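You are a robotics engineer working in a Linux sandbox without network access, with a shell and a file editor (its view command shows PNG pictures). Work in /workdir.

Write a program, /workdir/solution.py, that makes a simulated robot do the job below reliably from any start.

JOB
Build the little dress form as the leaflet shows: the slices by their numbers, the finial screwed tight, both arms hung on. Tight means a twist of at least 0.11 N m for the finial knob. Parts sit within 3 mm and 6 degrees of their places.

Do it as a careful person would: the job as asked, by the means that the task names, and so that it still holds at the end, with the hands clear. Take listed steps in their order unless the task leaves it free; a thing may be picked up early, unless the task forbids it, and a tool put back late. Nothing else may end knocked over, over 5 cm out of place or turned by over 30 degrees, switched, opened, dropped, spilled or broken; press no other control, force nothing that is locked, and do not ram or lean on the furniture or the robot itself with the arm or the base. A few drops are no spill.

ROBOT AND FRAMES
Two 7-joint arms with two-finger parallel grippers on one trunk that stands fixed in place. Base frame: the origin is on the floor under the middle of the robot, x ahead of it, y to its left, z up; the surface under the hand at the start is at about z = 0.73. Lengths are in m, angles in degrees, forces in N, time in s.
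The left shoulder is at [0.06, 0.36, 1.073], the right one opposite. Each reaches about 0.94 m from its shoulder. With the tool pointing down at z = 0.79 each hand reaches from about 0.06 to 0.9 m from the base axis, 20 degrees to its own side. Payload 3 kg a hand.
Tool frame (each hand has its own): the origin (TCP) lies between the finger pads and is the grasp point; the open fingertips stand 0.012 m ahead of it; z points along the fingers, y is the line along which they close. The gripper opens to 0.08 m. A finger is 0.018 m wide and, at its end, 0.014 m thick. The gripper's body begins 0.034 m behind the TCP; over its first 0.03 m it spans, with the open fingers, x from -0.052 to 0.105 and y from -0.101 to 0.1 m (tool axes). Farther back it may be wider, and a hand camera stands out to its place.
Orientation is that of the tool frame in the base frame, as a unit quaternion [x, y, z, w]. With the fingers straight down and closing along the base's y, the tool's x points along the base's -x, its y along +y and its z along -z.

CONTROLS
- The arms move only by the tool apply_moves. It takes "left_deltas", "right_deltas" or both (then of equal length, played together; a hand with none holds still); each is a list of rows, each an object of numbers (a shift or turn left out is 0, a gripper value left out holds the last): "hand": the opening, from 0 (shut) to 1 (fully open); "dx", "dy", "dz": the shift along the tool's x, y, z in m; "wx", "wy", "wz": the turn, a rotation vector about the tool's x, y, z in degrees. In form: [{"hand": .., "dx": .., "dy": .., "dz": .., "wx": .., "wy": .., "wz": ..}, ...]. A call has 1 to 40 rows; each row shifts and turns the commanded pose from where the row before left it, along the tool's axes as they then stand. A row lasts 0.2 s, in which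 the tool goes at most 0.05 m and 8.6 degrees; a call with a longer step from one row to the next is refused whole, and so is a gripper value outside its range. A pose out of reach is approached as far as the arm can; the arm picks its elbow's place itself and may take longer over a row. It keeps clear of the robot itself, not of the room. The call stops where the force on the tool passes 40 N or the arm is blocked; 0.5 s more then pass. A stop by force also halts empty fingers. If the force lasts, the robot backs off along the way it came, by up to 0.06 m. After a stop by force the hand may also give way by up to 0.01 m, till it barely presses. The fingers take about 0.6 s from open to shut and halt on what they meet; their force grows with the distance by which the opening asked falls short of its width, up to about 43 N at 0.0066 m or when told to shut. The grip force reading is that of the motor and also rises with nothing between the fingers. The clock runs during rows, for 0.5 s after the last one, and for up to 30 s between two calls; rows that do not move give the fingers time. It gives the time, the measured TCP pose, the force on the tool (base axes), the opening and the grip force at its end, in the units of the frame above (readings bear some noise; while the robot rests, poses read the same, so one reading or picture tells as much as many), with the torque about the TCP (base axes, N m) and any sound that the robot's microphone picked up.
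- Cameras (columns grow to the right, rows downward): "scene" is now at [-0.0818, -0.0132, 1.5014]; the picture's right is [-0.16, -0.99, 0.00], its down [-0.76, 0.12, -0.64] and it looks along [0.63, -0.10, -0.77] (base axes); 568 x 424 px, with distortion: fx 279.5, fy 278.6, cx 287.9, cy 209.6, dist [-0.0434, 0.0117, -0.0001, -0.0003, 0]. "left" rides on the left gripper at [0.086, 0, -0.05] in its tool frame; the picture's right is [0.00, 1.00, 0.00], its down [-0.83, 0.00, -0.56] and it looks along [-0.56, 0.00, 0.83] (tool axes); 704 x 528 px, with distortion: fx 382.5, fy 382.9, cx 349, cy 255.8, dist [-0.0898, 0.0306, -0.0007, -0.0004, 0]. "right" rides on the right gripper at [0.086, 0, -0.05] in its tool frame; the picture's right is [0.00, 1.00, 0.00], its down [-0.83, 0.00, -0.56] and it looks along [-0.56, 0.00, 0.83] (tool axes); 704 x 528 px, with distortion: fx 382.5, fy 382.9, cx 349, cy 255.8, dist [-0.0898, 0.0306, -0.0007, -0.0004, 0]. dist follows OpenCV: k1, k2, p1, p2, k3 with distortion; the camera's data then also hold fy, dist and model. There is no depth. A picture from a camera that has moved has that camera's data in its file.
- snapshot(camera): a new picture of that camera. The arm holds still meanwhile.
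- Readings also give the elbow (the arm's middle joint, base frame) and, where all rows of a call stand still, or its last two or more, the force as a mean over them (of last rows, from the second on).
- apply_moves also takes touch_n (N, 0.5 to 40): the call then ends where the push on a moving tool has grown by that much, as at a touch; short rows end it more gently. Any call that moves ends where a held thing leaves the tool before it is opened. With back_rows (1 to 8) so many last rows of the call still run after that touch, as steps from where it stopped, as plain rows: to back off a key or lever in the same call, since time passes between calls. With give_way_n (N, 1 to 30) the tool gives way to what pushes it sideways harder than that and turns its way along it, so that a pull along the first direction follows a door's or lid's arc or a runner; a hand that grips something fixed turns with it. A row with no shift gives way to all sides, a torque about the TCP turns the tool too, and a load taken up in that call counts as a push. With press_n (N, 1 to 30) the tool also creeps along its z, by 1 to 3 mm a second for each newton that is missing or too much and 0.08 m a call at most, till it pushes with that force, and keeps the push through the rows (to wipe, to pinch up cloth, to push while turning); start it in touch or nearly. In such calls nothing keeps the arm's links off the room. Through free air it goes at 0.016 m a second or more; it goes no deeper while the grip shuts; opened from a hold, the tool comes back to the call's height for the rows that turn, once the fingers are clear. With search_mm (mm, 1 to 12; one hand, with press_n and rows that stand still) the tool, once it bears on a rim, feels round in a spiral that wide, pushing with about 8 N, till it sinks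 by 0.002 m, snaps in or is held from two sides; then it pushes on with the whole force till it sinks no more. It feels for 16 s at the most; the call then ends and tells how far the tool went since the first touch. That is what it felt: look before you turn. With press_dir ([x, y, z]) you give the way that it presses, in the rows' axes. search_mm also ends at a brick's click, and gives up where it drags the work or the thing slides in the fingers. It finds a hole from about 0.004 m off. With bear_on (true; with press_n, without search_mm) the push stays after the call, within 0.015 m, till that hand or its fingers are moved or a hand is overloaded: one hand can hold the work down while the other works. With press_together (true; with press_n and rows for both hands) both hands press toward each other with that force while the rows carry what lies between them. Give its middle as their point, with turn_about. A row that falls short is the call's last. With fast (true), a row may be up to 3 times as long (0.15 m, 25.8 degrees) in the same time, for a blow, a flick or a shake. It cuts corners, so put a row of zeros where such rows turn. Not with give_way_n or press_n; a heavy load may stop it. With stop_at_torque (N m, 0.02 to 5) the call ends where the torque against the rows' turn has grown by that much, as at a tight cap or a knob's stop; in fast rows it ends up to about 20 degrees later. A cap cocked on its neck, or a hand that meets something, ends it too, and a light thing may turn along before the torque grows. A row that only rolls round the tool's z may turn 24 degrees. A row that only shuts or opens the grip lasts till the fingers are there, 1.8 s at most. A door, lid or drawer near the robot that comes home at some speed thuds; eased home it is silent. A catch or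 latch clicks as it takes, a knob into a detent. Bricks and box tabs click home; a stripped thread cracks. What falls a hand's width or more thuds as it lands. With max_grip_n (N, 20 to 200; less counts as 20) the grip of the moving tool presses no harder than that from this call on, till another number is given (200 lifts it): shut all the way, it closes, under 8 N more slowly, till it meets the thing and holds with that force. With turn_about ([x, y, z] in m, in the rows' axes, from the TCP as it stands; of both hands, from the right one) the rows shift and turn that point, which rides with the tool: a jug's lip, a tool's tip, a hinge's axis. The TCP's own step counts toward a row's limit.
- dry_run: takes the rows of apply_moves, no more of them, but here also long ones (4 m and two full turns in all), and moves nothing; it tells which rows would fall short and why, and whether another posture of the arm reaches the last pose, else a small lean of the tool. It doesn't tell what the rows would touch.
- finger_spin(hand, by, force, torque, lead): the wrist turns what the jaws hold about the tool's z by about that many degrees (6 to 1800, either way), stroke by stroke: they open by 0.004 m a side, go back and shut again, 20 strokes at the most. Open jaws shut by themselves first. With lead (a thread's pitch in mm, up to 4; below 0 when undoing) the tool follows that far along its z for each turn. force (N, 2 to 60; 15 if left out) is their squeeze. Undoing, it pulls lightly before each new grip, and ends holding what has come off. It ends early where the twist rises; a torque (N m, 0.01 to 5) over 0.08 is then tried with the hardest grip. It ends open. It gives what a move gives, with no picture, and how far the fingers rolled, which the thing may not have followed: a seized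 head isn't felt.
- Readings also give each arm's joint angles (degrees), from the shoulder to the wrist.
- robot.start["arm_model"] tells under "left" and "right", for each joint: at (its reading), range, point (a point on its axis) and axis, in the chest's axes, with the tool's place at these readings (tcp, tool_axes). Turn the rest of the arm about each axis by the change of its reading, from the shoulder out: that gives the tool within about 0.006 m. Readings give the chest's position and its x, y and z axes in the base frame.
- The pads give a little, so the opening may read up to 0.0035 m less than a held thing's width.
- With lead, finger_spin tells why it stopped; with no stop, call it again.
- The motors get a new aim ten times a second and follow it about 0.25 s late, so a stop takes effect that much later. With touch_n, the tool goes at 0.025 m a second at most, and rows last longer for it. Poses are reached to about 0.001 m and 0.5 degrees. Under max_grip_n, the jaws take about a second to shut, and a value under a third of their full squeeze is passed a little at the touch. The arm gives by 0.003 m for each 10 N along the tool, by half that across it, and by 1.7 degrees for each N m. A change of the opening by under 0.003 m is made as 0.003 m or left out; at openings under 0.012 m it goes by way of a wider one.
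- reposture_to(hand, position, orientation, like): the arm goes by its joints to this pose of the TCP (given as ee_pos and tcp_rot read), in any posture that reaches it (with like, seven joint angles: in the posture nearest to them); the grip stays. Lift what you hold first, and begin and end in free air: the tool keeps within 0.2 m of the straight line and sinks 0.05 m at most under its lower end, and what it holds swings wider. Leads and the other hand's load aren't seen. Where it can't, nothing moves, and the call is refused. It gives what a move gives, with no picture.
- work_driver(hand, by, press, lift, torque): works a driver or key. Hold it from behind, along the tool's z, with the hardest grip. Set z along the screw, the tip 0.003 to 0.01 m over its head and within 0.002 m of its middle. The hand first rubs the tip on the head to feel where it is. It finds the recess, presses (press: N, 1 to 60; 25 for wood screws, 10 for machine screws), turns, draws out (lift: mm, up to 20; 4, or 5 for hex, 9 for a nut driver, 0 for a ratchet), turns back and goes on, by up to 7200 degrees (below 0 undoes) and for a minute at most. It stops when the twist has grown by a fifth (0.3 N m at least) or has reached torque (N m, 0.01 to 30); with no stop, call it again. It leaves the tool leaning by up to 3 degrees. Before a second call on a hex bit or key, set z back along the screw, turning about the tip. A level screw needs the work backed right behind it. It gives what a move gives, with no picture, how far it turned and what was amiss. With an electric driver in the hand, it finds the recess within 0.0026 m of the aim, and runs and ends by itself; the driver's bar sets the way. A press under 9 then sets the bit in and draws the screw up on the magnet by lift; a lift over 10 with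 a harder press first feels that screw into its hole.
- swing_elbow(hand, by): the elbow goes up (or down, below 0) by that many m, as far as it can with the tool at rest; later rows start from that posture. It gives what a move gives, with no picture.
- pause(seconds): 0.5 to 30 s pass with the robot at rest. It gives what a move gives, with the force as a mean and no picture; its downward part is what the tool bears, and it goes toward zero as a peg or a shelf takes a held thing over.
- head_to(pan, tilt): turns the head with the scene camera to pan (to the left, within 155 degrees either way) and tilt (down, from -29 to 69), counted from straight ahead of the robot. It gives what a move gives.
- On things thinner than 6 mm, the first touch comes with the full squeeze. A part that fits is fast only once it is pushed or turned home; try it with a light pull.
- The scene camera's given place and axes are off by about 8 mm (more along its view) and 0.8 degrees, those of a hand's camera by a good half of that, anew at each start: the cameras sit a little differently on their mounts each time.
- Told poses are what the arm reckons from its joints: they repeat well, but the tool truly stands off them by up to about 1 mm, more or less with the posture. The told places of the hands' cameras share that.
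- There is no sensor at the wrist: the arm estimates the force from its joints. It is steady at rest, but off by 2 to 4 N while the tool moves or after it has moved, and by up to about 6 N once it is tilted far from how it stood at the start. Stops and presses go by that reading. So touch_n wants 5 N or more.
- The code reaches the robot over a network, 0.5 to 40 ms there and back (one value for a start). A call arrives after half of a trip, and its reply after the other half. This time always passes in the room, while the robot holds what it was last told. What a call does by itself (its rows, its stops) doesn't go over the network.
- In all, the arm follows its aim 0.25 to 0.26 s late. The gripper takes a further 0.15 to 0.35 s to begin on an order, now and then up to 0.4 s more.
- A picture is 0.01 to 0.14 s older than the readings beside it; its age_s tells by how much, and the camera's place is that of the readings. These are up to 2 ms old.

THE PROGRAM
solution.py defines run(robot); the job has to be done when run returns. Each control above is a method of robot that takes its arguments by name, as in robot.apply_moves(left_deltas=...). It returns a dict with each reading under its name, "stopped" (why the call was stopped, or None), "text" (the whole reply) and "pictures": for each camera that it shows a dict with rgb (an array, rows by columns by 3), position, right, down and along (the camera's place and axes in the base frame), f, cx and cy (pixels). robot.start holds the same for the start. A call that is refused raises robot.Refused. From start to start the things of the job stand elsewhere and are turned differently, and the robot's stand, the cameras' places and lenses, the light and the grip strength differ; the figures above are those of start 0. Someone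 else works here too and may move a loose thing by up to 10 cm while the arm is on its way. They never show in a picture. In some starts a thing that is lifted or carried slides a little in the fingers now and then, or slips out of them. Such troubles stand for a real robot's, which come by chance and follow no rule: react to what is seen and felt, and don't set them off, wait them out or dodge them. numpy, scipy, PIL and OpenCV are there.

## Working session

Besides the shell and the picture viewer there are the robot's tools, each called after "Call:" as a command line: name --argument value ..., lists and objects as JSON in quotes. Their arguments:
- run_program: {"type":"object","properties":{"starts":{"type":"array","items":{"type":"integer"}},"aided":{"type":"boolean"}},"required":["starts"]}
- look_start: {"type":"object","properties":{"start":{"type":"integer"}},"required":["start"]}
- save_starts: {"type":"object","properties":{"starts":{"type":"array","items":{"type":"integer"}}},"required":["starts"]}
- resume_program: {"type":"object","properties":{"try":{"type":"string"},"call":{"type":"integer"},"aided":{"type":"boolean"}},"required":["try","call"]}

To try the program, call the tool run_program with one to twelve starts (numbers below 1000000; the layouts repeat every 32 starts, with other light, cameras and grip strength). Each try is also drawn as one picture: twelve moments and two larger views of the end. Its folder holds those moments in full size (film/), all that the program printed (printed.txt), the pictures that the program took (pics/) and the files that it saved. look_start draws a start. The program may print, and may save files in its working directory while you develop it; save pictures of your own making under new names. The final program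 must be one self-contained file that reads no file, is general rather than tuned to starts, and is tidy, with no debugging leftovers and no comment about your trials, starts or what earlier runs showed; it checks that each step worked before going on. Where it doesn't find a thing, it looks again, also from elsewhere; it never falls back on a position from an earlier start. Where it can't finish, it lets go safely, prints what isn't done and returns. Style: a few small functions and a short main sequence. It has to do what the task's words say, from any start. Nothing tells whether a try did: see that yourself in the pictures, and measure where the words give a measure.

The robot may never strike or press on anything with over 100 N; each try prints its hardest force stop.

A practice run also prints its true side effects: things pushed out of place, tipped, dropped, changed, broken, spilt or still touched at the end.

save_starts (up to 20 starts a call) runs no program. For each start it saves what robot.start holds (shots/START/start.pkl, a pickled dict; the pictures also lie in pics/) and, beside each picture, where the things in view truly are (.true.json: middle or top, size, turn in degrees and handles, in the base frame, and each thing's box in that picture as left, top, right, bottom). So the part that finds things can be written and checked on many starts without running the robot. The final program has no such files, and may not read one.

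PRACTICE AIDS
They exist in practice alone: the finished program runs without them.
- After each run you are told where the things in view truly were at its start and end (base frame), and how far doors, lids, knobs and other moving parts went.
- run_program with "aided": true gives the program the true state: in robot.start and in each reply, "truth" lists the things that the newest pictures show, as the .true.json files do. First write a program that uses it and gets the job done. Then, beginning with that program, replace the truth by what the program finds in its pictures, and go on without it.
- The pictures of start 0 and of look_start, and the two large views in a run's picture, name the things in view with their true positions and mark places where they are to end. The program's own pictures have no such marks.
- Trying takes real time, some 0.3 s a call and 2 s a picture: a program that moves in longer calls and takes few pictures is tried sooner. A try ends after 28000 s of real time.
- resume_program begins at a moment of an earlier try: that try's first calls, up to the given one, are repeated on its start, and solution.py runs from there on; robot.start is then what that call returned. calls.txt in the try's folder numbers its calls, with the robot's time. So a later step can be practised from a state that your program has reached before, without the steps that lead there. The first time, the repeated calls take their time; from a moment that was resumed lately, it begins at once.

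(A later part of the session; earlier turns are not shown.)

```bash
cd /workdir; ls; wc -l src/*.py; ls dev | head -200 | tr '\n' ' '; ls tries 2>/dev/null | tail -30
```

```text
__pycache__
dev
pics
runs
shots
solution.py
src
start0
   100 src/a_geom.py
    86 src/b_arm.py
   101 src/b_hand.py
   130 src/c_shape.py
   139 src/d_view.py
    84 src/e_calib.py
   232 src/f_search.py
   149 src/g_room.py
   308 src/h_plan.py
   165 src/i_look.py
   197 src/j_carry.py
   236 src/k_build.py
    80 src/l_main.py
  2007 total
L.sh X a.txt b.txt cal.pkl calib0.py cam0.py col.pkl core.py e.py e1.py e10.py e11.py e12.py e13.py e2.py e3.py e4.py e5.py e6.py e7.py e8.py e9.py e_full.py e_mech.py e_survey.py e_t.py ed.py fin.py finial_hold.pkl finial_views.pkl g2.py g3.py g4.py geo.pkl geo.py lg.sh lib0.py m.png m2.png mhip.png mk.sh mneck.png mont.py o1.txt o2.txt p1.py p10.py p11.py p12.py p120.pkl p13.py p14.py p15.py p16.py p2.py p20.py p21.py p22.py p23.py p24.py p3.py p30.py p31.py p32.py p33.py p34.py p35.py p4.py p40.py p41.py p42.py p5.py p6.py p7.py p8.py p9.py pp.py pv.py refine.py resume.txt scene_1.pkl scene_11.pkl scene_12.pkl scene_14.pkl scene_16.pkl scene_20.pkl scene_25.pkl scene_28.pkl scene_4.pkl scene_5.pkl scene_8.pkl scene_9.pkl sm.sh sm2.sh src_052 src_bak st.pkl st309.pkl st389.pkl t1.py t10.py t100.py t101.py t102.py t103.py t104.py t105.py t106.py t107.py t108.py t109.py t11.py t110.py t111.py t12.py t13.py t14.py t15.py t16.py t17.py t18.py t19.py t2.py t20.py t21.py t22.py t23.py t24.py t25.py t26.py t27.py t28.py t29.py t3.py t30.py t31.py t32.py t33.py t34.py t35.py t36.py t37.py t38.py t39.py t4.py t40.py t41.py t42.py t43.py t44.py t45.py t46.py t47.py t48.py t49.py t5.py t50.py t51.py t52.py t53.py t54.py t55.py t56.py t57.py t58.py t59.py t6.py t60.py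 t61.py t62.py t63.py t64.py t7.py t70.py t71.py t72.py t73.py t74.py t75.py t76.py t77.py t78.py t79.py t8.py t80.py t81.py t82.py t83.py t84.py t85.py t86.py t87.py t9.py t90.py t91.py t92.py t93.py t94.py t95.py 
```

```bash
cd /workdir; cat src/a_geom.py src/b_arm.py src/b_hand.py src/c_shape.py
```

```text
"""Builds the little dress form: the slices by their numbers, neck and disc, the finial screwed tight, both arms.

The hands' cameras are set right on the board's grid; parts are found by fitting their shapes to the pictures.
Each part is looked at before it is gripped, in the fingers, over its seat and after it has been let go.
"""
import contextlib
import copy
import functools
import itertools
from collections import Counter, namedtuple

import cv2
import numpy as np
from numpy.linalg import inv, norm
from scipy.linalg import block_diag, polar
from scipy.ndimage import gaussian_filter1d, maximum_filter1d
from scipy.optimize import least_squares
from scipy.spatial import ConvexHull
from scipy.spatial.distance import cdist
from scipy.spatial.transform import Rotation

MM = 0.001
UP = np.array([0.0, 0.0, 1.0])


class Trouble(Exception):
    """A step did not work out."""


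# ---------------------------------------------------------------- poses (4 x 4 matrices)

def shift(x=0.0, y=0.0, z=0.0):
    pose = np.eye(4)
    pose[:3, 3] = x, y, z
    return pose


def screw(six):
    """The pose of a shift and a rotation vector."""
    pose = shift(*six[:3])
    pose[:3, :3] = cv2.Rodrigues(np.array(six[3:6], float))[0]
    return pose


def unscrew(pose):
    return np.r_[pose[:3, 3], Rotation.from_matrix(pose[:3, :3]).as_rotvec()]


def turn(axis, degrees):
    return screw(np.radians(degrees) * np.eye(6)[3 + "xyz".index(axis)])


def stretch(axis, factor):
    return np.eye(4) + (factor - 1) * np.outer(np.r_[axis, 0], np.r_[axis, 0])


def about(point, motion):
    """A motion, made about a point in place of the origin."""
    return shift(*point) @ motion @ shift(*-point)


def unstretched(pose, middle):
    """The rigid pose that is nearest to a stretched one around a point."""
    rigid = np.eye(4)
    rigid[:3, :3] = polar(pose[:3, :3])[0]
    return placed(rigid, apply(pose, middle)) @ shift(*-middle)


def placed(pose, position):
    """The same orientation at another position."""
    return shift(*(position - pose[:3, 3])) @ pose


def apply(pose, points):
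    return np.asarray(points) @ pose[:3, :3].T + pose[:3, 3]


def unit(vectors):
    return vectors / np.maximum(norm(vectors, axis=-1, keepdims=True), 1e-12)


def angle(a, b):
    return np.degrees(np.arccos(np.clip(unit(a) @ unit(b), -1, 1)))


def apart(a, b):
    """How far the points within a decimetre of two poses lie from one another, at the most."""
    step = unscrew(inv(a) @ b)
    return norm(step[:3]) + 0.1 * norm(step[3:])


def heading(vector):
    return np.degrees(np.arctan2(vector[1], vector[0]))


def wrap(degrees, period=360):
    return (degrees + period / 2) % period - period / 2


DOWN = turn("y", 180)


# ---------------------------------------------------------------- the arms' kinematics

JOINT_RANGE = np.array([[-164, -99, -164, 6, -164, -33, -209], [164, 99, 164, 174, 164, 179, 119]])
JOINT_MARGIN = np.array([10, 8, 10, 3, 10, 8, 9])
LEVERS = np.radians([0.6, 0.6, 0.4, 0.45, 0.2, 0.2, 0.1])
UPPER_ARM, FOREARM, WRIST = (0.0825, 0, 0.316), (-0.0825, 0, 0.384), (-0.088, 0, 0.207)


def span(a, b):
    """Roughly how far the hand moves from one posture to another."""
    return abs(np.subtract(a, b)) @ LEVERS


def in_range(joints):
    return (np.minimum(joints - JOINT_RANGE[0], JOINT_RANGE[1] - joints) > JOINT_MARGIN / 2).all()


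class Arm:
    """Joint angles (degrees, as they read) and poses of one arm."""

    def __init__(self, sign):
        self.sign = sign
        self.shoulder = np.array([0.06, 0.36 * sign, 1.073])
        self.mirror = np.array([-sign, 1, -sign, 1, -sign, 1, -sign])
        self.rest = self.postures([shift(0.38, 0.38 * sign, 1.25) @ DOWN])[0][0]

    def forward(self, joints):
        """The poses of the elbow, the wrist (mirrored with the arm) and the tool."""
        q = joints * self.mirror
        elbow = (shift(*self.shoulder) @ turn("z", q[0]) @ turn("y", q[1]) @ turn("z", q[2])
                 @ shift(*UPPER_ARM) @ turn("y", q[3]))
        wrist = elbow @ shift(*FOREARM) @ turn("z", q[4]) @ turn("y", q[5])
        return elbow, wrist * (1, -self.sign, 1, 1), wrist @ shift(*WRIST) @ turn("z", q[6])

    def solutions(self, pose, rolls):
        """All postures that reach the pose with these last joint angles; NaN where there is none."""
        def spun(axis, angles):
            return Rotation.from_rotvec(np.outer(np.nan_to_num(angles), np.eye(3)[axis]))

        q7 = np.tile(np.radians(rolls), 2)
        wrist = Rotation.from_matrix(pose[:3, :3]) * spun(2, -q7)
        line = wrist.inv().apply(pose[:3, 3] - self.shoulder) - WRIST
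        upper, fore = norm(UPPER_ARM), norm(FOREARM)
        with np.errstate(all="ignore"):
            bend = np.arccos(((line ** 2).sum(1) - upper ** 2 - fore ** 2) / (2 * upper * fore))
            q4 = bend + np.arctan2(UPPER_ARM[0], UPPER_ARM[2]) - np.arctan2(FOREARM[0], FOREARM[2])
            reach = spun(1, -q4).apply(UPPER_ARM) + FOREARM
            q5 = np.arcsin(-line[:, 1] / reach[:, 0])
        q5[len(rolls):] = np.pi - q5[len(rolls):]
        q6 = np.arctan2(reach[:, 0] * np.cos(q5), reach[:, 2]) - np.arctan2(line[:, 0], line[:, 2])
        m = (wrist * spun(1, -q6) * spun(2, -q5) * spun(1, -q4)).as_matrix()
        q = np.degrees(np.c_[np.arctan2(m[:, 1, 2], m[:, 0, 2]), np.arccos(np.clip(m[:, 2, 2], -1, 1)),
                             np.arctan2(m[:, 2, 1], -m[:, 2, 0]), q4, q5, q6, q7])
        q = np.array([q, q * [1, -1, 1, 1, 1, 1, 1] + [180, 0, 180, 0, 0, 0, 0]]) * self.mirror
        return wrap(q - JOINT_RANGE.mean(0)) + JOINT_RANGE.mean(0)

    def postures(self, poses, suit=lambda postures: True):
        """The easiest postures that suit a short straight move through the poses, and their strain."""
        outward = (poses[0][:3, 3] - self.shoulder) @ poses[0][:3, :3]
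        rolls = 180 - heading(outward) + np.arange(-180, 180, 3)
        q = np.array([self.solutions(pose, rolls) for pose in poses])
        swapped = abs(q[:, ::-1] - q[0]).sum(3) < abs(q - q[0]).sum(3)
        q = np.where(swapped[..., None], q[:, ::-1], q).reshape(len(poses), -1, 7)
        room = np.minimum(q - JOINT_RANGE[0], JOINT_RANGE[1] - q) - JOINT_MARGIN
        with np.errstate(invalid="ignore"):
            fine = (room > 0).all((0, 2)) & (q[..., 3] > 40).all(0) & (np.ptp(q, axis=0) < 50).all(1)
        strain = (abs(q[..., [2, 4]]).sum(2) / 100 + np.exp(-room.clip(0) / 8).sum(2)).max(0)
        ranked = np.argsort(np.where(fine, strain, np.inf))[:min(fine.sum(), 60):5]
        return next(((q[:, index], strain[index]) for index in ranked if suit(q[:, index])), (None, np.inf))

    def akin(self, joints, tool):
        """The postures much like this one that have the tool at another pose."""
        q = self.solutions(tool, (joints * self.mirror)[6:]).reshape(-1, 7)
        return list(filter(in_range, q[(abs(q - joints) < 60).all(1)]))

    def raised(self, joints, sprinkled):
        """Postures like this one that have the tool higher up, so many of them chosen by lot."""
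        found = [joints - np.eye(7)[1] * by for by in (15, 30, 50)]
        found += list(np.random.default_rng(0).normal(found[1], 15, (sprinkled, 7)))
        tool = self.forward(joints)[2]
        outward = unit((tool[:3, 3] - self.shoulder) * (1, 1, 0))
        for up, out in itertools.product((0.06, 0.12, 0.2, 0.3), (0, -0.4, 0.3)):
            found += self.akin(joints, shift(*up * (UP + out * outward)) @ tool)
        return list(filter(in_range, found))


# ---------------------------------------------------------------- the hands

MOUNT = shift(0.086, 0, -0.05) @ turn("y", -34.2) @ turn("z", 90)


def told_pose(picture):
    pose = shift(*picture["position"])
    pose[:3, :3] = Rotation.from_matrix(np.c_[picture["right"], picture["down"], picture["along"]]).as_matrix()
    return pose


def glide(poses, step):
    """The poses of straight moves from each pose to the next, one for each row."""
    rows = []
    for start, goal in zip(poses, poses[1:]):
        way, spin = goal[:3, 3] - start[:3, 3], unscrew(inv(start) @ goal)[3:]
        count = int(np.ceil(max(norm(way) / step, np.degrees(norm(spin)) / 6, 1e-3)))
        rows += [shift(*share * way) @ start @ screw(np.r_[0, 0, 0, share * spin])
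                 for share in np.arange(1, count + 1) / count]
    return rows


def rows_through(poses):
    steps = [unscrew(inv(a) @ b) for a, b in zip(poses, poses[1:])]
    return [dict(zip(("dx", "dy", "dz", "wx", "wy", "wz"),
                     np.r_[step[:3], np.degrees(step[3:])].tolist())) for step in steps]


class Hand(Arm):
    """One arm with its gripper and camera; load is the part it holds, and hold that part's pose in the tool frame."""

    def __init__(self, robot, side):
        super().__init__(1 if side == "left" else -1)
        self.robot, self.side = robot, side
        self.mount, self.cast, self.board = MOUNT, None, None
        self.load, self.hold, self.grip = None, None, None
        self.read(robot.start)
        self.aim = self.pose

    def read(self, reply):
        self.reply, self.stopped = reply, reply["stopped"]
        self.pose = shift(*reply[self.side + "_ee_pos"])
        self.pose[:3, :3] = Rotation.from_quat(reply[self.side + "_tcp_rot"]).as_matrix()
        self.joints = np.array(reply[self.side + "_joint angles"])
        self.gap = reply[self.side + "_finger_gap"]

    def play(self, rows, **options):
        self.read(self.robot.apply_moves(**{self.side + "_deltas": rows}, **options))

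    def move(self, *goals, step=0.02, rest=1, **options):
        """Goes straight through the poses and stands still for some rows; True if nothing stopped it."""
        poses = [self.aim] + glide([self.aim, *goals], step)
        self.play(rows_through(poses + poses[-1:] * rest), **options)
        self.aim = self.pose if self.stopped or "press_n" in options else poses[-1]
        return not self.stopped

    def assume(self, joints, splits=3):
        """Goes to a posture by the joints; where that is refused, in shorter stages, and at last in a straight line."""
        goal = self.forward(joints)[2]
        try:
            self.read(self.robot.reposture_to(hand=self.side, position=goal[:3, 3].tolist(), like=joints.tolist(),
                                              orientation=Rotation.from_matrix(goal[:3, :3]).as_quat().tolist()))
        except self.robot.Refused:
            if splits:
                self.assume((self.joints + joints) / 2, splits - 1)
                self.assume(joints, splits - 1)
            else:
                self.move(goal)
        arrived = not self.stopped and apart(self.pose, goal) < 0.01
        self.aim = goal if arrived else self.pose
        if not arrived:
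            raise Trouble("the %s arm did not get to its posture" % self.side)

    def fingers(self, gap, **options):
        for _ in range(2):
            self.play([{"hand": float(np.clip(gap / 0.08, 0, 1))}], **options)
            if not self.stopped:
                break
            self.aim = self.pose

    def spin(self, **options):
        """Turns what is between the fingers; True if the twist stopped it."""
        self.read(self.robot.finger_spin(hand=self.side, **options))
        self.aim = self.pose
        return "twist" in (self.stopped or "")

    def squashed(self):
        """The pose of the held part; one of linen and foam is narrower between the fingers."""
        least = 0.7 if "linen" in SHAPES[self.load].materials else 1
        return self.pose @ stretch((0, 1, 0), np.clip((self.gap + MM) / self.grip.width, least, 1)) @ self.hold

    def finger_shapes(self):
        return [(FINGER, self.pose @ turn("z", yaw) @ shift(y=self.gap / 2)) for yaw in (0, 180)]

    def look(self):
        self.read(self.robot.pause(seconds=0.5))
        picture = self.robot.snapshot(camera=self.side)["pictures"][self.side]
        self.pose = placed(told_pose(picture) @ inv(MOUNT), self.pose[:3, 3])
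        return View(picture, self.pose @ self.mount, self.cast, self.finger_shapes())


# ---------------------------------------------------------------- the look of things (in mm)

def oval(a, front, back, z, count=32):
    """The outline of a slice; its front is toward -y."""
    around = np.arange(count) * 2 * np.pi / count
    x, y = (np.sign(v) * abs(v) ** 0.8 for v in (np.cos(around), np.sin(around)))
    return np.c_[a * x, np.where(y < 0, front, back) * y, np.full(count, z)]


def lathe(*profile, x=0.0, y=0.0, count=20):
    """The points of a round body, from its (radius, height) pairs."""
    around = np.arange(count) * 2 * np.pi / count
    return np.array([(x + r * np.cos(a), y + r * np.sin(a), z) for r, z in profile for a in around])


def block(xs, ys, zs):
    return np.array(list(itertools.product(xs, ys, zs)), float)


def square(half, zs, x=0.0):
    return block((x - half, x + half), (-half, half), zs)


class Shape:
    """Convex pieces, each a material and its corners, with points along their edges and skin."""

    def __init__(self, pieces, spacing=1.5):
        self.spacing, self.planes, edges, skin = spacing * MM, [], [], []
        for material, corners in pieces:
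            hull = ConvexHull(corners * MM)
            self.planes.append(np.unique(hull.equations.round(7), axis=0))
            edges += self.edge_points(hull, self.spacing)
            skin += [(*row, material) for row in self.skin_points(hull, 1.6 * self.spacing)]
        self.edges = np.array(edges)
        skin = list(itertools.compress(skin, self.depth(np.array([row[0] for row in skin])) < 2e-5))
        self.points, self.normals, self.materials = (np.array(column) for column in zip(*skin))
        self.corners = np.concatenate([corners for _, corners in pieces]) * MM
        self.boxes = np.array([(corners.min(0), corners.max(0)) for _, corners in pieces]) * MM
        self.box = np.array([self.corners.min(0), self.corners.max(0)])
        self.middle, self.radius = self.box.mean(0), norm(np.ptp(self.box, axis=0)) / 2
        self.cell = min(self.radius / 8, 0.015)
        few = np.unique((self.points / self.cell).round(), axis=0, return_index=True)[1]
        self.sparse, self.core = self.points[few], (self.points - 3 * MM * self.normals)[few]

    @staticmethod
    def edge_points(hull, spacing):
        """Rows of a point, the way its edge runs and the normals of the faces beside it."""
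        rows = []
        for face, corner in np.ndindex(hull.neighbors.shape):
            normals = hull.equations[[face, hull.neighbors[face, corner]], :3]
            if face < hull.neighbors[face, corner] and normals[0] @ normals[1] < 0.99999:
                a, b = hull.points[np.delete(hull.simplices[face], corner)]
                count = max(1, round(norm(b - a) / spacing))
                rows += [(a + (b - a) * (i + 0.5) / count, unit(b - a), *normals) for i in range(count)]
        return rows

    @staticmethod
    def skin_points(hull, spacing):
        """Evenly spread points on the faces, each with its normal."""
        a, b, c = hull.points[hull.simplices].transpose(1, 0, 2)
        areas = np.cumsum(norm(np.cross(b - a, c - a), axis=1)) / 2
        face = np.searchsorted(areas, np.arange(0, areas[-1], spacing ** 2))
        shares = np.outer(np.arange(len(face)), (0.7549, 0.5698)) % 1
        u, v = np.where(shares.sum(1, keepdims=True) > 1, 1 - shares, shares).T[..., None]
        return zip(a[face] + u * (b - a)[face] + v * (c - a)[face], hull.equations[face, :3])

    def depth(self, points):
        """How deep the points lie inside."""
        return -np.min([(points @ p[:, :3].T + p[:, 3]).max(1) for p in self.planes], axis=0)

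    def hides(self, eye, points, slack=0.4 * MM):
        """Which of the points the shape hides from the eye."""
        hidden, length = np.zeros(len(points), bool), norm(points - eye, axis=1)
        for planes in self.planes:
            rate = (points - eye) @ planes[:, :3].T + 1e-12
            cross = -(planes[:, :3] @ eye + planes[:, 3] + 5e-5) / rate
            enter = np.where(rate < 0, cross, 0).max(1)
            hidden |= (enter < np.where(rate > 0, cross, 9).min(1)) & (enter < 1 - slack / length)
        return hidden


OUTLINES = np.array([(43, 26, 29), (44, 27, 30), (40, 25, 27), (32, 22, 21), (33, 23, 21),
                     (37, 29, 23), (40, 33, 25), (46, 25, 24), (50, 19, 20)], float)
SLICES = {"hem": "purple", "hip": "blue", "belly": "teal", "waist": "red",
          "midriff": "lime", "rib": "orange", "bust": "pink", "shoulder": "yellow"}


def pegs(z):
    return [("wood", lathe((r, z), (r, z + 6.7), (r - 1.2, z + 7.9), x=x)) for x, r in ((14, 5.65), (-14, 3.85))]


def slice_shape(number, colour):
    def section(z, extra=0.0):
        return oval(*(OUTLINES[number - 1] * (20 - z) + OUTLINES[number] * z) / 20 + extra, z)

    pieces = [("linen", np.r_[section(0), section(20)]),
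              (colour, np.r_[section(7.1, 0.2), section(12.7, 0.2)])]
    pieces += [("black", lathe((r, -0.1), (r, 1), x=x)) for x, r in ((14, 5.9), (-14, 4.1))]
    if number < len(SLICES):
        return Shape(pieces + pegs(20) + [(colour, lathe((7.4, 19), (7.4, 20.1), y=-12.5))])
    return Shape(pieces + [("black", square(4.3, (19, 20.1), x)) for x in (-37, 37)]
                 + [("wood", square(6, (20, 30))), (colour, lathe((7.4, 19), (7.4, 20.1), x=-19))])


SHAPES = {name: slice_shape(i + 1, colour) for i, (name, colour) in enumerate(SLICES.items())}
SHAPES["stand"] = Shape([("walnut", np.r_[oval(*OUTLINES[0], 68), oval(*OUTLINES[0], 75)]),
                         ("black", lathe((65, 0), (65, 8), (14, 20), count=40)),
                         ("black", lathe((9, 20), (9, 68)))] + pegs(75))
NECK = [("linen", lathe((15.5, 0), (12.45, 26), count=32)), ("black", square(6.25, (-0.1, 1))),
        ("brass", lathe((2.95, 26), (2.95, 38.5), (2.1, 39.8), count=12))]
SHAPES["neck"] = Shape(NECK)
SHAPES["disc"] = Shape([("walnut", lathe((14.35, 0), (14.35, 4.6), count=32))])
SHAPES["neck with disc"] = Shape(NECK + [("walnut", lathe((14.35, 26), (14.35, 30.6), count=32))])
SHAPES["finial"] = Shape([("brass", lathe((7.8, 0), (7.5, 3), (5, 6))),
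                          ("brass", lathe((5, 6), (10.5, 11.1), (11, 20), (5.9, 26.4), (0.3, 29))),
                          ("brass", lathe((3.2, -0.1), (3.2, 1), count=12))])
ARMS = ("first arm", "second arm")
SHAPES[ARMS[0]] = SHAPES[ARMS[1]] = Shape([
    ("linen", np.concatenate([lathe((1.5, 0), (3.7, 2), (4.4, 5.5), (3.7, 9), (1.5, 11), x=x, y=y, count=8)
                              for x in (-3.9, 27) for y in (-5.4, 5.4)])),
    ("linen", lathe((8, 7), (11, 3), (8.5, -82), (7.5, -85), (5.5, -86.4), x=25.5)),
    ("wood", square(4, (-16, 1)))])
SHAPES["board"] = Shape([("green", block((-165, 165), (-440, 440), (-9, 0)))], 8)
SHAPES["rack"] = Shape([("wood", np.r_[oval(50, 12, 12, 0), oval(50, 12, 12, 95)])], 2)
SHAPES["leaflet"] = Shape([("paper", np.r_[block((-96, -93), (-210, 210), (4,)), block((43, 46), (-210, 210), (265,))]),
                           ("paper", block((-96, 96), (-210, 210), (0, 3)))], 5)
FINGER = Shape([("black", block((-10, 10), (-0.5, 15.5), (-7, 13))),
                ("paper", np.r_[block((-10, 10), (7, 16), (-5,)), block((-12, 12), (11, 29), (-24, -40))])], 6)
```

```bash
cd /workdir; cat src/d_view.py src/e_calib.py src/f_search.py
```

```text
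# ---------------------------------------------------------------- pictures

# For each material: the two ends of its range of tints (log red and log blue over green, counted from
# the board's green), the tolerance around them, and its least and greatest brightness.
TINTS = {"linen": ((0.43, 0.03), (0.46, 0.0), 0.04, 35, 255),
         "wood": ((0.53, -0.11), (0.62, -0.26), 0.05, 35, 255),
         "walnut": ((0.57, 0.03), (0.72, -0.06), 0.05, 0, 150),
         "black": ((0.38, 0.15), (0.48, 0.0), 0.08, 0, 120),
         "paper": ((0.38, 0.13), (0.42, 0.06), 0.04, 70, 255),
         "brass": ((0.55, -0.55), (0.6, -1.4), (0.17, 0.08), 0, 255),
         "purple": ((0.56, 0.4), (0.8, 0.85), 0.08, 0, 255),
         "blue": ((0.27, 0.42), (-0.05, 0.75), 0.09, 0, 255),
         "teal": ((0.08, 0.14), (-0.55, 0.19), 0.045, 0, 255),
         "red": ((0.9, 0.04), (1.6, 0.08), 0.08, 0, 255),
         "lime": ((0.1, -0.15), (-0.2, -0.3), 0.055, 0, 255),
         "orange": ((0.76, -0.22), (1.0, -0.6), 0.07, 0, 255),
         "pink": ((0.7, 0.26), (0.92, 0.36), 0.06, 0, 255),
         "yellow": ((0.54, -0.48), (0.6, -1.1), 0.08, 0, 255)}


def tint(colour):
    return np.log(colour[..., ::2] + 4) - np.log(colour[..., 1:2] + 4)


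class View:
    """A picture, the pose and colour cast of its camera, and the shapes (with poses) that screen it."""

    def __init__(self, picture, pose, cast=None, screens=()):
        self.rgb = picture["rgb"].astype(np.float32)
        self.lens = np.array([[picture["f"], 0, picture["cx"]], [0, picture["fy"], picture["cy"]], [0, 0, 1]])
        self.distortion = np.array(picture["dist"], float)
        self.pose, self.cast, self.screens, self.maps = pose, cast, list(screens), {}

    def project(self, points):
        """The pixels of points in the base frame."""
        local = apply(inv(self.pose), points)
        x, y = np.moveaxis(local[..., :2] / np.maximum(local[..., 2:], 1e-3), -1, 0).clip(-2, 2)
        k1, k2, p1, p2, k3 = self.distortion
        rr = x * x + y * y
        scale = 1 + rr * (k1 + rr * (k2 + rr * k3)) + 2 * p1 * y + 2 * p2 * x
        return np.stack([x * scale + p2 * rr, y * scale + p1 * rr], -1) * self.lens.diagonal()[:2] + self.lens[:2, 2]

    def onto(self, pixels, z):
        """Where the rays through the pixels meet the level plane at height z."""
        flat = cv2.undistortPointsIter(np.array(pixels, float).reshape(-1, 1, 2), self.lens, self.distortion,
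                                       None, None, (3, 20, 1e-6)).reshape(-1, 2)
        rays = np.c_[flat, np.ones(len(flat))] @ self.pose[:3, :3].T
        return self.pose[:3, 3] + rays * ((z - self.pose[2, 3]) / np.minimum(rays[:, 2:], -1e-3))

    def sample(self, pixels, image=None):
        image = self.rgb if image is None else image
        flat = pixels.reshape(-1, 2).astype(np.float32)
        padded = np.resize(flat, (len(flat) // 512 + 1, 512, 2)) if len(flat) else np.zeros((1, 1, 2), np.float32)
        values = cv2.remap(image, padded, None, cv2.INTER_LINEAR, borderMode=cv2.BORDER_REPLICATE)
        return values.reshape(-1, *image.shape[2:])[:len(flat)].reshape(pixels.shape[:-1] + image.shape[2:])

    def frames(self, points, border=3):
        pixels = self.project(points)
        return ((pixels > border) & (pixels < np.array(self.rgb.shape[1::-1]) - border)).all(-1)

    def shows(self, points, screens=()):
        """Which points lie in the picture and behind no screen."""
        seen = self.frames(points)
        for shape, pose in self.screens + list(screens):
            eye, local = inv(pose)[:3] @ self.pose[:, 3], apply(inv(pose), points[seen])
            near = norm(np.cross(unit(local - eye), shape.middle - eye), axis=1) < shape.radius
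            seen[np.flatnonzero(seen)[near]] = ~shape.hides(eye, local[near])
        return seen

    def outline(self, shape, pose, screens=()):
        """Points on the shape's creases and contours that show, and the way they run."""
        points, ways, normals = shape.edges[:, 0], shape.edges[:, 1], shape.edges[:, 2:]
        facing = np.einsum("nij,nj->ni", normals, inv(pose)[:3] @ self.pose[:, 3] - points) > 0
        crease = (normals[:, 0] * normals[:, 1]).sum(1) < 0.6
        keep = np.flatnonzero((facing[:, 0] != facing[:, 1]) | (facing.all(1) & crease))
        keep = keep[self.shows(apply(pose, points[keep]), [(shape, pose), *screens])]
        return points[keep], ways[keep]

    def likeness(self, material):
        """For each pixel, how much it looks like that material (0 to 1)."""
        if material not in self.maps:
            first, last, tolerance, dark, bright = TINTS[material]
            smooth, way = cv2.GaussianBlur(self.rgb, (0, 0), 0.7), np.float32(np.subtract(last, first) / tolerance)
            off = (tint(smooth) - np.float32(self.cast + first)) / np.float32(tolerance)
            off -= (off @ way / (way @ way)).clip(0, 1)[..., None] * way
            lit = (smooth[..., 1] >= dark) & (smooth[..., 1] <= bright)
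            self.maps[material] = np.exp(-(off[..., 0] ** 2 + off[..., 1] ** 2) / 2) * lit
        return self.maps[material]

    def contrast(self, pixels, normals, offsets):
        """How sharply the picture changes across an edge, at these offsets from each of its pixels."""
        along = np.linspace(-1.5, 1.5, 3)[:, None, None, None] * normals[:, None, ::-1] * (1, -1)
        colour = self.sample(pixels[:, None] + offsets[:, None] * normals[:, None] + along).mean(0)
        change = gaussian_filter1d(colour, 1.4, axis=1, order=1, mode="nearest") * 2
        shade = (change * unit(colour + 5)).sum(2)
        hue = np.maximum((change ** 2).sum(2) - shade ** 2, 0)
        return np.sqrt(shade ** 2 + 16 * hue) / (norm(colour.mean(1), axis=1, keepdims=True) + 30)


def fit(shape, pose, views, spread, reach=8, screens=(), squeeze=np.zeros(3), axes=np.eye(3)):
    """Moves a shape till its edges lie on those in the pictures; gives its pose and the share that do.

    spread: how far it may be off, along (mm) and about (degrees) the axes; reach: in pixels;
    squeeze: the line along which the shape may be narrower or wider.
    """
    stiff = block_diag(axes, axes, 1) / np.r_[np.multiply(spread[:3], MM), np.radians(spread[3:]), 0.03]
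    prior, drift = stiff @ stiff.T, np.zeros(7)
    for width in (reach, max(reach / 2, 3), 3):
        offsets, middle = np.arange(-width - 2, width + 2.1, 0.5), apply(pose, shape.middle)
        found = [edge_evidence(view, shape, pose, offsets, screens) for view in views]
        if sum(len(points) for points, _, _ in found) < 12:
            return pose, 0.0
        points, across, evidence = (np.concatenate(column) for column in zip(*found))
        slopes = np.c_[across, np.cross(points - middle, across), (across @ squeeze) * ((points - middle) @ squeeze)]
        step = np.zeros(7)
        for blur in np.geomspace(width / 2.5, 0.8, 12):
            weights = evidence * np.exp(-0.5 * ((offsets - (slopes @ step)[:, None]) / blur) ** 2)
            total = weights.sum(1) + 1e-9
            trust = total / (total + 0.4) / (6 * max(blur, 1) ** 2)
            step = np.linalg.solve((slopes.T * trust) @ slopes + prior,
                                   slopes.T @ (trust * (weights @ offsets) / total) - prior @ drift)
        pose, drift = about(middle, screw(step) @ stretch(squeeze, 1 + step[6])) @ pose, drift + step
    exposure = min(1, max(len(points) for points, _, _ in found) * shape.spacing / (2 * shape.radius))
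    return pose, exposure ** 2 * np.mean(np.max(evidence * (abs(offsets - (slopes @ step)[:, None]) < 0.6), axis=1))


def edge_evidence(view, shape, pose, offsets, screens):
    """The shape's edge points, how a shift moves each across its edge in the picture, and where edges are seen."""
    points, ways = view.outline(shape, pose, screens)
    points, ways = apply(pose, points), ways @ pose[:3, :3].T
    pixels = view.project(points)
    motion = (view.project(points[:, None] + 1e-5 * np.eye(3)) - pixels[:, None]) / 1e-5
    normals = unit(np.einsum("ni,nij->nj", ways, motion))[:, ::-1] * (1, -1)
    contrast = view.contrast(pixels, normals, offsets)
    crest = maximum_filter1d(contrast, 7, axis=1) + 1e-6
    evidence = (contrast / crest) ** 4 * crest ** 2 / (crest ** 2 + 0.05 ** 2)
    return points, np.einsum("nij,nj->ni", motion, normals), evidence


# ---------------------------------------------------------------- the board, whose grid sets the cameras right

BOARD_Z, TABLE_Z, TABLE_FRONT = 0.739, 0.730, -0.2


def greenish(colour):
    return (colour[..., 1] > 1.05 * colour[..., 0]) & (colour[..., 1] > 0.95 * colour[..., 2])


def find_board(views):
    """The board is the large green rectangle on the table."""
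    step = 4 * MM
    x, y = np.meshgrid(np.arange(0, 1.2, step), np.arange(-0.9, 0.9, step))
    plane, votes = np.dstack([x, y, np.full_like(x, BOARD_Z)]), np.zeros(x.shape)
    for view in views:
        seen = view.frames(plane) & (norm(plane - view.pose[:3, 3], axis=2) < 2 * (view.pose[2, 3] - BOARD_Z))
        votes[seen] += np.where(greenish(view.sample(view.project(plane[seen]))), 1, -0.6)
    best, patch = (0.3, None), np.dstack([*np.meshgrid(np.arange(-65, 66), np.arange(-120, 121)), np.zeros((241, 131))])
    green = np.sign(votes).clip(-0.4, 1)
    for yaw in np.arange(-10, 10.1, 1.0):
        inside = (abs(apply(turn("z", -yaw), patch * step))[..., :2] < SHAPES["board"].box[1, :2]).all(2)
        match = cv2.filter2D(green, -1, inside / inside.sum(), borderType=cv2.BORDER_CONSTANT)
        if match.max() > best[0]:
            best = match.max(), shift(*plane.reshape(-1, 3)[match.argmax()]) @ turn("z", yaw)
    return best[1]


def colour_cast(views, board):
    """The tint of the board's green in these views."""
    points = apply(board, SHAPES["board"].points)
    colours = np.concatenate([view.sample(view.project(points[view.shows(points)])) for view in views])
    return np.median(tint(colours[greenish(colours)]), axis=0)


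def grid_lines(view, board, reach):
    """Pieces of the board's main grid lines: a point of each, its normal and the ray that it is seen on."""
    xs, ys = np.arange(-150, 151, 50) * MM, np.arange(-425, 426, 50) * MM
    middles, normals = np.array([((x, y + 0.025, 0), (1, 0, 0)) for x in xs for y in ys[:-1]]
                                + [((x + 0.025, y, 0), (0, 1, 0)) for x in xs[:-1] for y in ys]).transpose(1, 0, 2)
    near = view.frames(apply(board, middles), 25) & (norm(apply(board, middles) - view.pose[:3, 3], axis=1) < 0.45)
    middles, normals = middles[near], normals[near]
    offsets, along = np.arange(-reach, reach, 0.25 * MM), np.linspace(-0.018, 0.018, 19)
    patches = (middles[:, None, None] + offsets[:, None, None] * normals[:, None, None]
               + along[:, None] * np.cross(normals, UP)[:, None, None])
    colour = view.sample(view.project(apply(board, patches)))
    bright = np.log(colour.sum(3) + 3).mean(2)
    ridge = gaussian_filter1d(bright, 2, mode="nearest") - gaussian_filter1d(bright, 8, mode="nearest")
    crest = ridge[:, 1:-1].argmax(1) + 1
    before, top, after = (ridge[np.arange(len(ridge)), crest + i] for i in (-1, 0, 1))
    curvature = np.maximum(4 * top - 2 * (before + after), 1e-9)
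    offset = offsets[crest] + 0.25 * MM * np.clip((after - before) / curvature, -1, 1)
    good = (greenish(colour).mean((1, 2)) > 0.9) & (top > 0.03)
    return middles[good], normals[good], apply(inv(view.pose) @ board, middles + offset[:, None] * normals)[good]


def grid_errors(camera, board, lines):
    middles, normals, rays = lines
    camera = inv(board) @ camera
    rays = rays @ camera[:3, :3].T
    return ((camera[:3, 3] - rays * camera[2, 3] / rays[:, 2:] - middles) * normals).sum(1) / MM


def calibrate(views, board):
    """Corrects the poses of one camera's views; gives the error of its mount and the board's exact pose."""
    told, guess = [view.pose for view in views], np.zeros(10)

    def poses(x):
        return [pose @ screw(x) for pose in told], board @ screw(np.r_[x[6:9], 0, 0, x[9]])

    def errors(x):
        cameras, where = poses(x)
        return np.concatenate([grid_errors(camera, where, found) for camera, found in zip(cameras, lines)]
                              + [x * (50, 50, 50, 30, 30, 30, 10, 10, 500, 10)])

    for reach in np.array([22, 14, 8, 4, 3]) * MM:
        lines = [grid_lines(view, poses(guess)[1], reach) for view in views]
        guess = least_squares(errors, guess, loss="cauchy", f_scale=reach * 150).x
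        for view, pose in zip(views, poses(guess)[0]):
            view.pose = pose
    if np.sum(abs(errors(guess)) < 0.5) < 80:
        raise Trouble("the board's grid is not seen well")
    return screw(guess), poses(guess)[1]


# ---------------------------------------------------------------- finding parts

UPRIGHT, ON_SIDE = np.eye(4), [turn("x", 90), turn("x", -90)]
# For each kind of part: the materials that give it away and the ways it can lie, the main ones first.
KINDS = {name: (("linen", colour), [UPRIGHT, turn("x", 161), turn("x", -161), *ON_SIDE])
         for name, colour in SLICES.items()}
KINDS.update(stand=(("walnut",), [UPRIGHT]), disc=(("walnut",), [UPRIGHT]),
             neck=(("linen", "brass"), [UPRIGHT, turn("y", 97)]),
             finial=(("brass",), [turn("y", 90), turn("y", 77.5), UPRIGHT]))
KINDS["neck with disc"] = KINDS["disc"]
KINDS.update({arm: (("linen",), [*ON_SIDE, turn("y", -73)]) for arm in ARMS})
SEEN, CERTAIN = 0.3, 0.5
ROUND = ("neck", "disc", "finial")
LIMB = np.array([0.0255, 0, 0])


def settled(shape, pose, board):
    """The pose lowered onto the board or the table; over the board's edge the shape leans."""
    pose = inv(board) @ pose
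    pose = shift(z=-apply(pose, shape.corners)[:, 2].min()) @ pose
    points, middle, (bottom, half) = apply(pose, shape.corners), apply(pose, shape.middle), SHAPES["board"].box
    axis = np.argmax(abs(middle[:2]) - half[:2])
    outward = np.eye(3)[axis] * np.sign(middle[axis])
    overhang = points[points[:, 2] < MM] @ outward - half[axis]
    if overhang.min() > 0:
        return board @ shift(z=bottom[2]) @ pose
    if abs(middle[axis]) > half[axis]:
        lean = np.arcsin(-bottom[2] / max(overhang.max(), 25 * MM)) * np.cross(UP, outward)
        pose = screw(np.r_[outward * half[axis], lean]) @ shift(*-outward * half[axis]) @ pose
    return board @ pose


def at_rest(shape, pose, board):
    """A part that is seen nearly flat on the board or the table lies quite flat."""
    middle = apply(pose, shape.middle)
    flat = settled(shape, shift(*middle) @ turn("z", heading(pose[:3, 0])) @ shift(*-shape.middle), board)
    return flat if angle(flat[:3, 2], pose[:3, 2]) < 7 and norm(apply(flat, shape.middle) - middle) < 3 * MM else pose


def colour_match(kind, pose, views, shifts=np.zeros((1, 3)), screens=()):
    """How well the pictures show a part's materials on it and not around it, for each shift of it (0 to 1)."""
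    shape, found, around = SHAPES[kind], {}, [np.zeros((len(shifts), 1))]
    points, normals = apply(pose, shape.points), shape.normals @ pose[:3, :3].T
    for view in views:
        def likeness(chosen, material):
            chosen = chosen[::len(chosen) // 30 + 1]
            chosen = chosen[view.shows(chosen, screens)]
            return view.sample(view.project(chosen + shifts[:, None]), view.likeness(material))

        facing = (normals * unit(view.pose[:3, 3] - points)).sum(1)
        for material in np.unique(shape.materials[facing > 0.35]):
            patch = points[(facing > 0.35) & (shape.materials == material)]
            found.setdefault(material, []).append(likeness(patch, material))
        halo = (points + 3 * MM * normals)[abs(facing) < 0.2]
        beyond = apply(inv(pose), 3 * halo - 2 * view.pose[:3, 3])
        around.append(likeness(halo[~shape.hides(inv(pose)[:3] @ view.pose[:, 3], beyond)], KINDS[kind][0][0]))
    found = [values for values in map(np.hstack, found.values()) if values.shape[1] > 2] or [np.zeros((len(shifts), 1))]
    match = np.average([np.log(values.mean(1) + 0.03) for values in found], 0, [values.shape[1] for values in found])
    return np.exp(match) * (1 - 0.6 * np.hstack(around).mean(1))


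def colour_spots(kind, rest, views, area, board, others):
    """The places in an area (a grid of points) above which the most of a part's materials show."""
    shape, votes = SHAPES[kind], []
    points = apply(shift(z=-apply(rest, shape.corners)[:, 2].min()) @ rest, shape.points)
    for material in KINDS[kind][0]:
        own = points[(shape.materials == material) & (shape.normals @ rest[2, :3] > -0.3)]
        plane, total, count = area + own[:, 2].mean() * UP, 0, 0.3
        for view in views:
            weight = view.frames(plane) * (0.3 / norm(plane - view.pose[:3, 3], axis=2)).clip(0, 1) ** 3
            total, count = total + weight * view.sample(view.project(plane), view.likeness(material)), count + weight
        size = 0.7 * points[:, :2].std(0).mean() * (1 + len(votes)) / norm(area[0, 1] - area[0, 0])
        votes.append(cv2.GaussianBlur(total / count * (apply(inv(board), area)[..., 0] > TABLE_FRONT), (0, 0), size))
    strength = np.prod(np.add(votes, 0.002), axis=0)
    peaks = (strength == cv2.dilate(strength, np.ones((9, 9)))) & (votes[0] > 0.05)
    for other, pose in others:
        peaks[peaks] = other.depth(apply(inv(pose), area[peaks] + 0.01 * UP)) < -4 * MM
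    strength = strength[peaks]
    return area[peaks][np.argsort(-strength)[:min(6, np.sum(strength > 0.05 * strength.max(initial=0)))]]


def overlap(kind, pose, others):
    """The greatest share of a part that would lie inside another thing."""
    points = apply(pose, SHAPES[kind].core)
    return max((np.mean(shape.depth(apply(inv(place), points)) > 0) for shape, place in others
                if norm(apply(place, shape.middle) - points[0]) < shape.radius + 2 * SHAPES[kind].radius), default=0)


def judge(kind, pose, views, spread, reach=8, screens=(), trust=0.0, **options):
    """Fits a part to the pictures; gives how well they bear it out (0 to 1), and its pose.

    trust: the least that its colours count for, where the part is expected but may lie in deep shade.
    """
    pose, edges = fit(SHAPES[kind], pose, views, spread, reach, screens, **options)
    colours = colour_match(kind, pose, views, screens=[(SHAPES[kind], pose), *screens])[0]
    return edges * max(trust, colours) * (overlap(kind, pose, screens) < 0.45), pose


def nearest(views, point, count=3):
    seeing = [view for view in views if view.frames(point, 20) and view.shows(point[None])[0]]
    return sorted(seeing, key=lambda view: norm(view.pose[:3, 3] - point))[:count]


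def sweep(kind, rest, spot, views, board, yaws, step):
    """For each yaw of a part that lies near a spot: the best match of its colours, and the pose."""
    shape, shifts, guesses = SHAPES[kind], block(range(-4, 5), range(-4, 5), (0,)) * step, []
    for yaw in (0,) if kind in ROUND and abs(rest[2, 2]) > 0.9 else yaws:
        pose = shift(*spot) @ turn("z", yaw) @ rest @ shift(*-shape.middle)
        match = colour_match(kind, settled(shape, pose, board), views, shifts)
        guesses.append((match.max(), settled(shape, shift(*shifts[match.argmax()]) @ pose, board)))
    return guesses


def best_of(guesses):
    return max(guesses, key=lambda guess: guess[0], default=(0.0, None))


def lookalikes(kind, pose):
    """The pose and those that look much the same: an oval part front to back, an arm rolled about its limb."""
    if kind in ARMS:
        return [pose @ about(LIMB, turn("z", roll)) for roll in range(0, 360, 30)]
    return [pose @ about(SHAPES[kind].middle, turn("z", yaw)) for yaw in (0, 180)[:1 + (kind not in ROUND)]]


def climb(kind, pose, views, screens):
    """Tips and shifts a part, in ever smaller steps, till its colours match best."""
    shape, shifts = SHAPES[kind], block(*[(0, -1, 1)] * 3)
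    for degrees, axis in itertools.product((20, 14, 10, 7, 5), "xyz"):
        steps = shifts * np.radians(degrees) * shape.radius / 4
        poses = [pose @ about(shape.middle, turn(axis, sign * degrees)) for sign in (0, -1, 1)]
        match = np.array([colour_match(kind, tipped, views, steps, screens) for tipped in poses])
        best, step = np.unravel_index(match.argmax(), match.shape)
        pose = shift(*steps[step]) @ poses[best]
    return pose


def refit(kind, pose, views, screens=(), **options):
    """Fits a part that may have shifted and tipped a good deal; gives its rating and pose."""
    def tried(guess):
        return judge(kind, guess, views, (4, 4, 4, 10, 10, 10), 14, screens, **options)

    found = judge(kind, pose, views, (2, 2, 2, 4, 4, 4), 14, screens, **options)
    if found[0] < CERTAIN:
        found = best_of([found, tried(climb(kind, pose, views, screens))])
    lots = np.random.default_rng(0).normal(0, (0.004,) * 3 + (0.2,) * 3, (20, 6))
    for lot in np.r_[lots, lots / 3]:
        if found[0] < CERTAIN:
            guess = found[1] if found[0] > 0.2 else pose
            found = best_of([found, tried(guess @ about(SHAPES[kind].middle, screw(lot)))])
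    return found


def guesses_at(kind, rest, views, area, board, others):
    """For a part that lies in one way: at each likely spot, the poses that match the pictures' colours best."""
    shape, least = SHAPES[kind], 0.1
    for spot in colour_spots(kind, rest, views, area, board, others):
        close, yaws = nearest(views, spot + 0.02 * UP, 2), range(0, 360, 15 if kind in ARMS else 45)
        match, pose = best_of(sweep(kind, rest, spot, close, board, yaws, 2 * MM + shape.radius / 14))
        if match > least:
            turned = sweep(kind, rest, apply(pose, shape.middle), close, board, range(0, 360, 12), 1.5 * MM)
            matches = np.array([match for match, _ in turned])
            crests = (matches == maximum_filter1d(matches, 5, mode="wrap")) & (matches >= 0.7 * matches.max())
            least = max(least, 0.4 * matches.max())
            yield [turned[index][1] for index in np.argsort(-matches) if crests[index]][:3]


def search(kind, views, area, board, others=()):
    """Looks for a part within an area (a grid of points) among other things; gives its rating and pose."""
    def close(pose):
        return nearest(views, apply(pose, SHAPES[kind].middle))

    def tried(pose):
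        rating, pose = judge(kind, pose, close(pose), (5, 5, 3, 4, 4, 10), 8, others)
        return rating * (overlap(kind, pose, others) < 0.05), pose

    found, rough = [], []
    for poses in (poses for rest in KINDS[kind][1] for poses in guesses_at(kind, rest, views, area, board, others)):
        found += map(tried, poses)
        rough.append(poses[0])
        if best_of(found)[0] > CERTAIN + 0.15 * (kind not in SLICES):
            break
    for pose in rough:
        if best_of(found)[0] < CERTAIN:
            found.append(tried(climb(kind, pose, close(pose), others)))
    rating, pose = best_of(found)
    for _ in range(2):
        rating, pose = best_of(map(tried, lookalikes(kind, pose))) if rating else (0, None)
        if 0.1 < rating < CERTAIN:
            rating, pose = tried(refit(kind, pose, close(pose), others)[1])
    return rating, pose


def laid_down(kind, rating, pose, views, board, others):
    """For a part that looks much the same however it is tipped: a way of lying at rest, if one fits about as well."""
    shape, fits = SHAPES[kind], [(rating - 0.15, pose)]
    middle = apply(pose, shape.middle)
    for view, rest in itertools.product(views[:1], KINDS[kind][1]):
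        height = apply(settled(shape, shift(*middle) @ rest @ shift(*-shape.middle), board), shape.middle)[2]
        for yaw in range(0, 1 if rest is UPRIGHT else 360, 20):
            way = turn("z", heading(pose[:3, 2]) + yaw) @ rest @ shift(*-shape.middle)
            guess = shift(*view.onto(view.project(middle), height)[0]) @ way
            fits.append(judge(kind, guess, views, (3, 3, 1, 1, 1, 6), 8, others))
    return best_of(fits)[1]


def find_leaflet(view, board):
    """The leaflet stands behind the board, where it hides the table's wood; gives its rating and pose."""
    face = block((0,), np.arange(-0.245, 0.25, 0.014), np.arange(-0.021, 0.12, 0.014))
    outside = np.where((abs(face[:, 1]) > 0.21) | (face[:, 2] < 0), 1, -1)
    shifts, guesses = block(np.arange(-0.12, 0.15, 0.01), np.arange(-0.3, 0.3, 0.01), (0,)), []
    for yaw in range(-24, 25, 3):
        pose = board @ shift(0.33, 0, TABLE_Z - BOARD_Z) @ turn("z", yaw)
        points = apply(pose @ shift(-0.096, 0, 0.004) @ turn("y", 28), face) + shifts[:, None]
        match = np.sqrt(view.sample(view.project(points), view.likeness("wood"))) @ outside
        guesses.append((match.max(), shift(*shifts[match.argmax()]) @ pose))
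    return best_of(fit(SHAPES["leaflet"], pose, [view], (20, 20, 2, 0.5, 0.5, 4), 10)[::-1]
                   for _, pose in sorted(guesses, key=lambda guess: -guess[0])[:4])


def refit_leaflet(pose, views):
    """The leaflet's pose as closer views show it, if they do."""
    pose = shift(*pose[:2, 3], TABLE_Z) @ turn("z", heading(pose[:3, 0]))
    fits = [fit(SHAPES["leaflet"], pose @ shift(x), views, (15, 15, 0.3, 0.1, 0.1, 3), 20)[::-1]
            for x in (-0.025, 0, 0.025)]
    return best_of([(CERTAIN, pose), *fits])[1]


def grid_around(pose, depth, width):
    x, y = np.meshgrid(np.arange(-depth, depth, 4 * MM), np.arange(-width, width, 4 * MM))
    return apply(pose, np.dstack([x, y, np.zeros_like(x)]))
```

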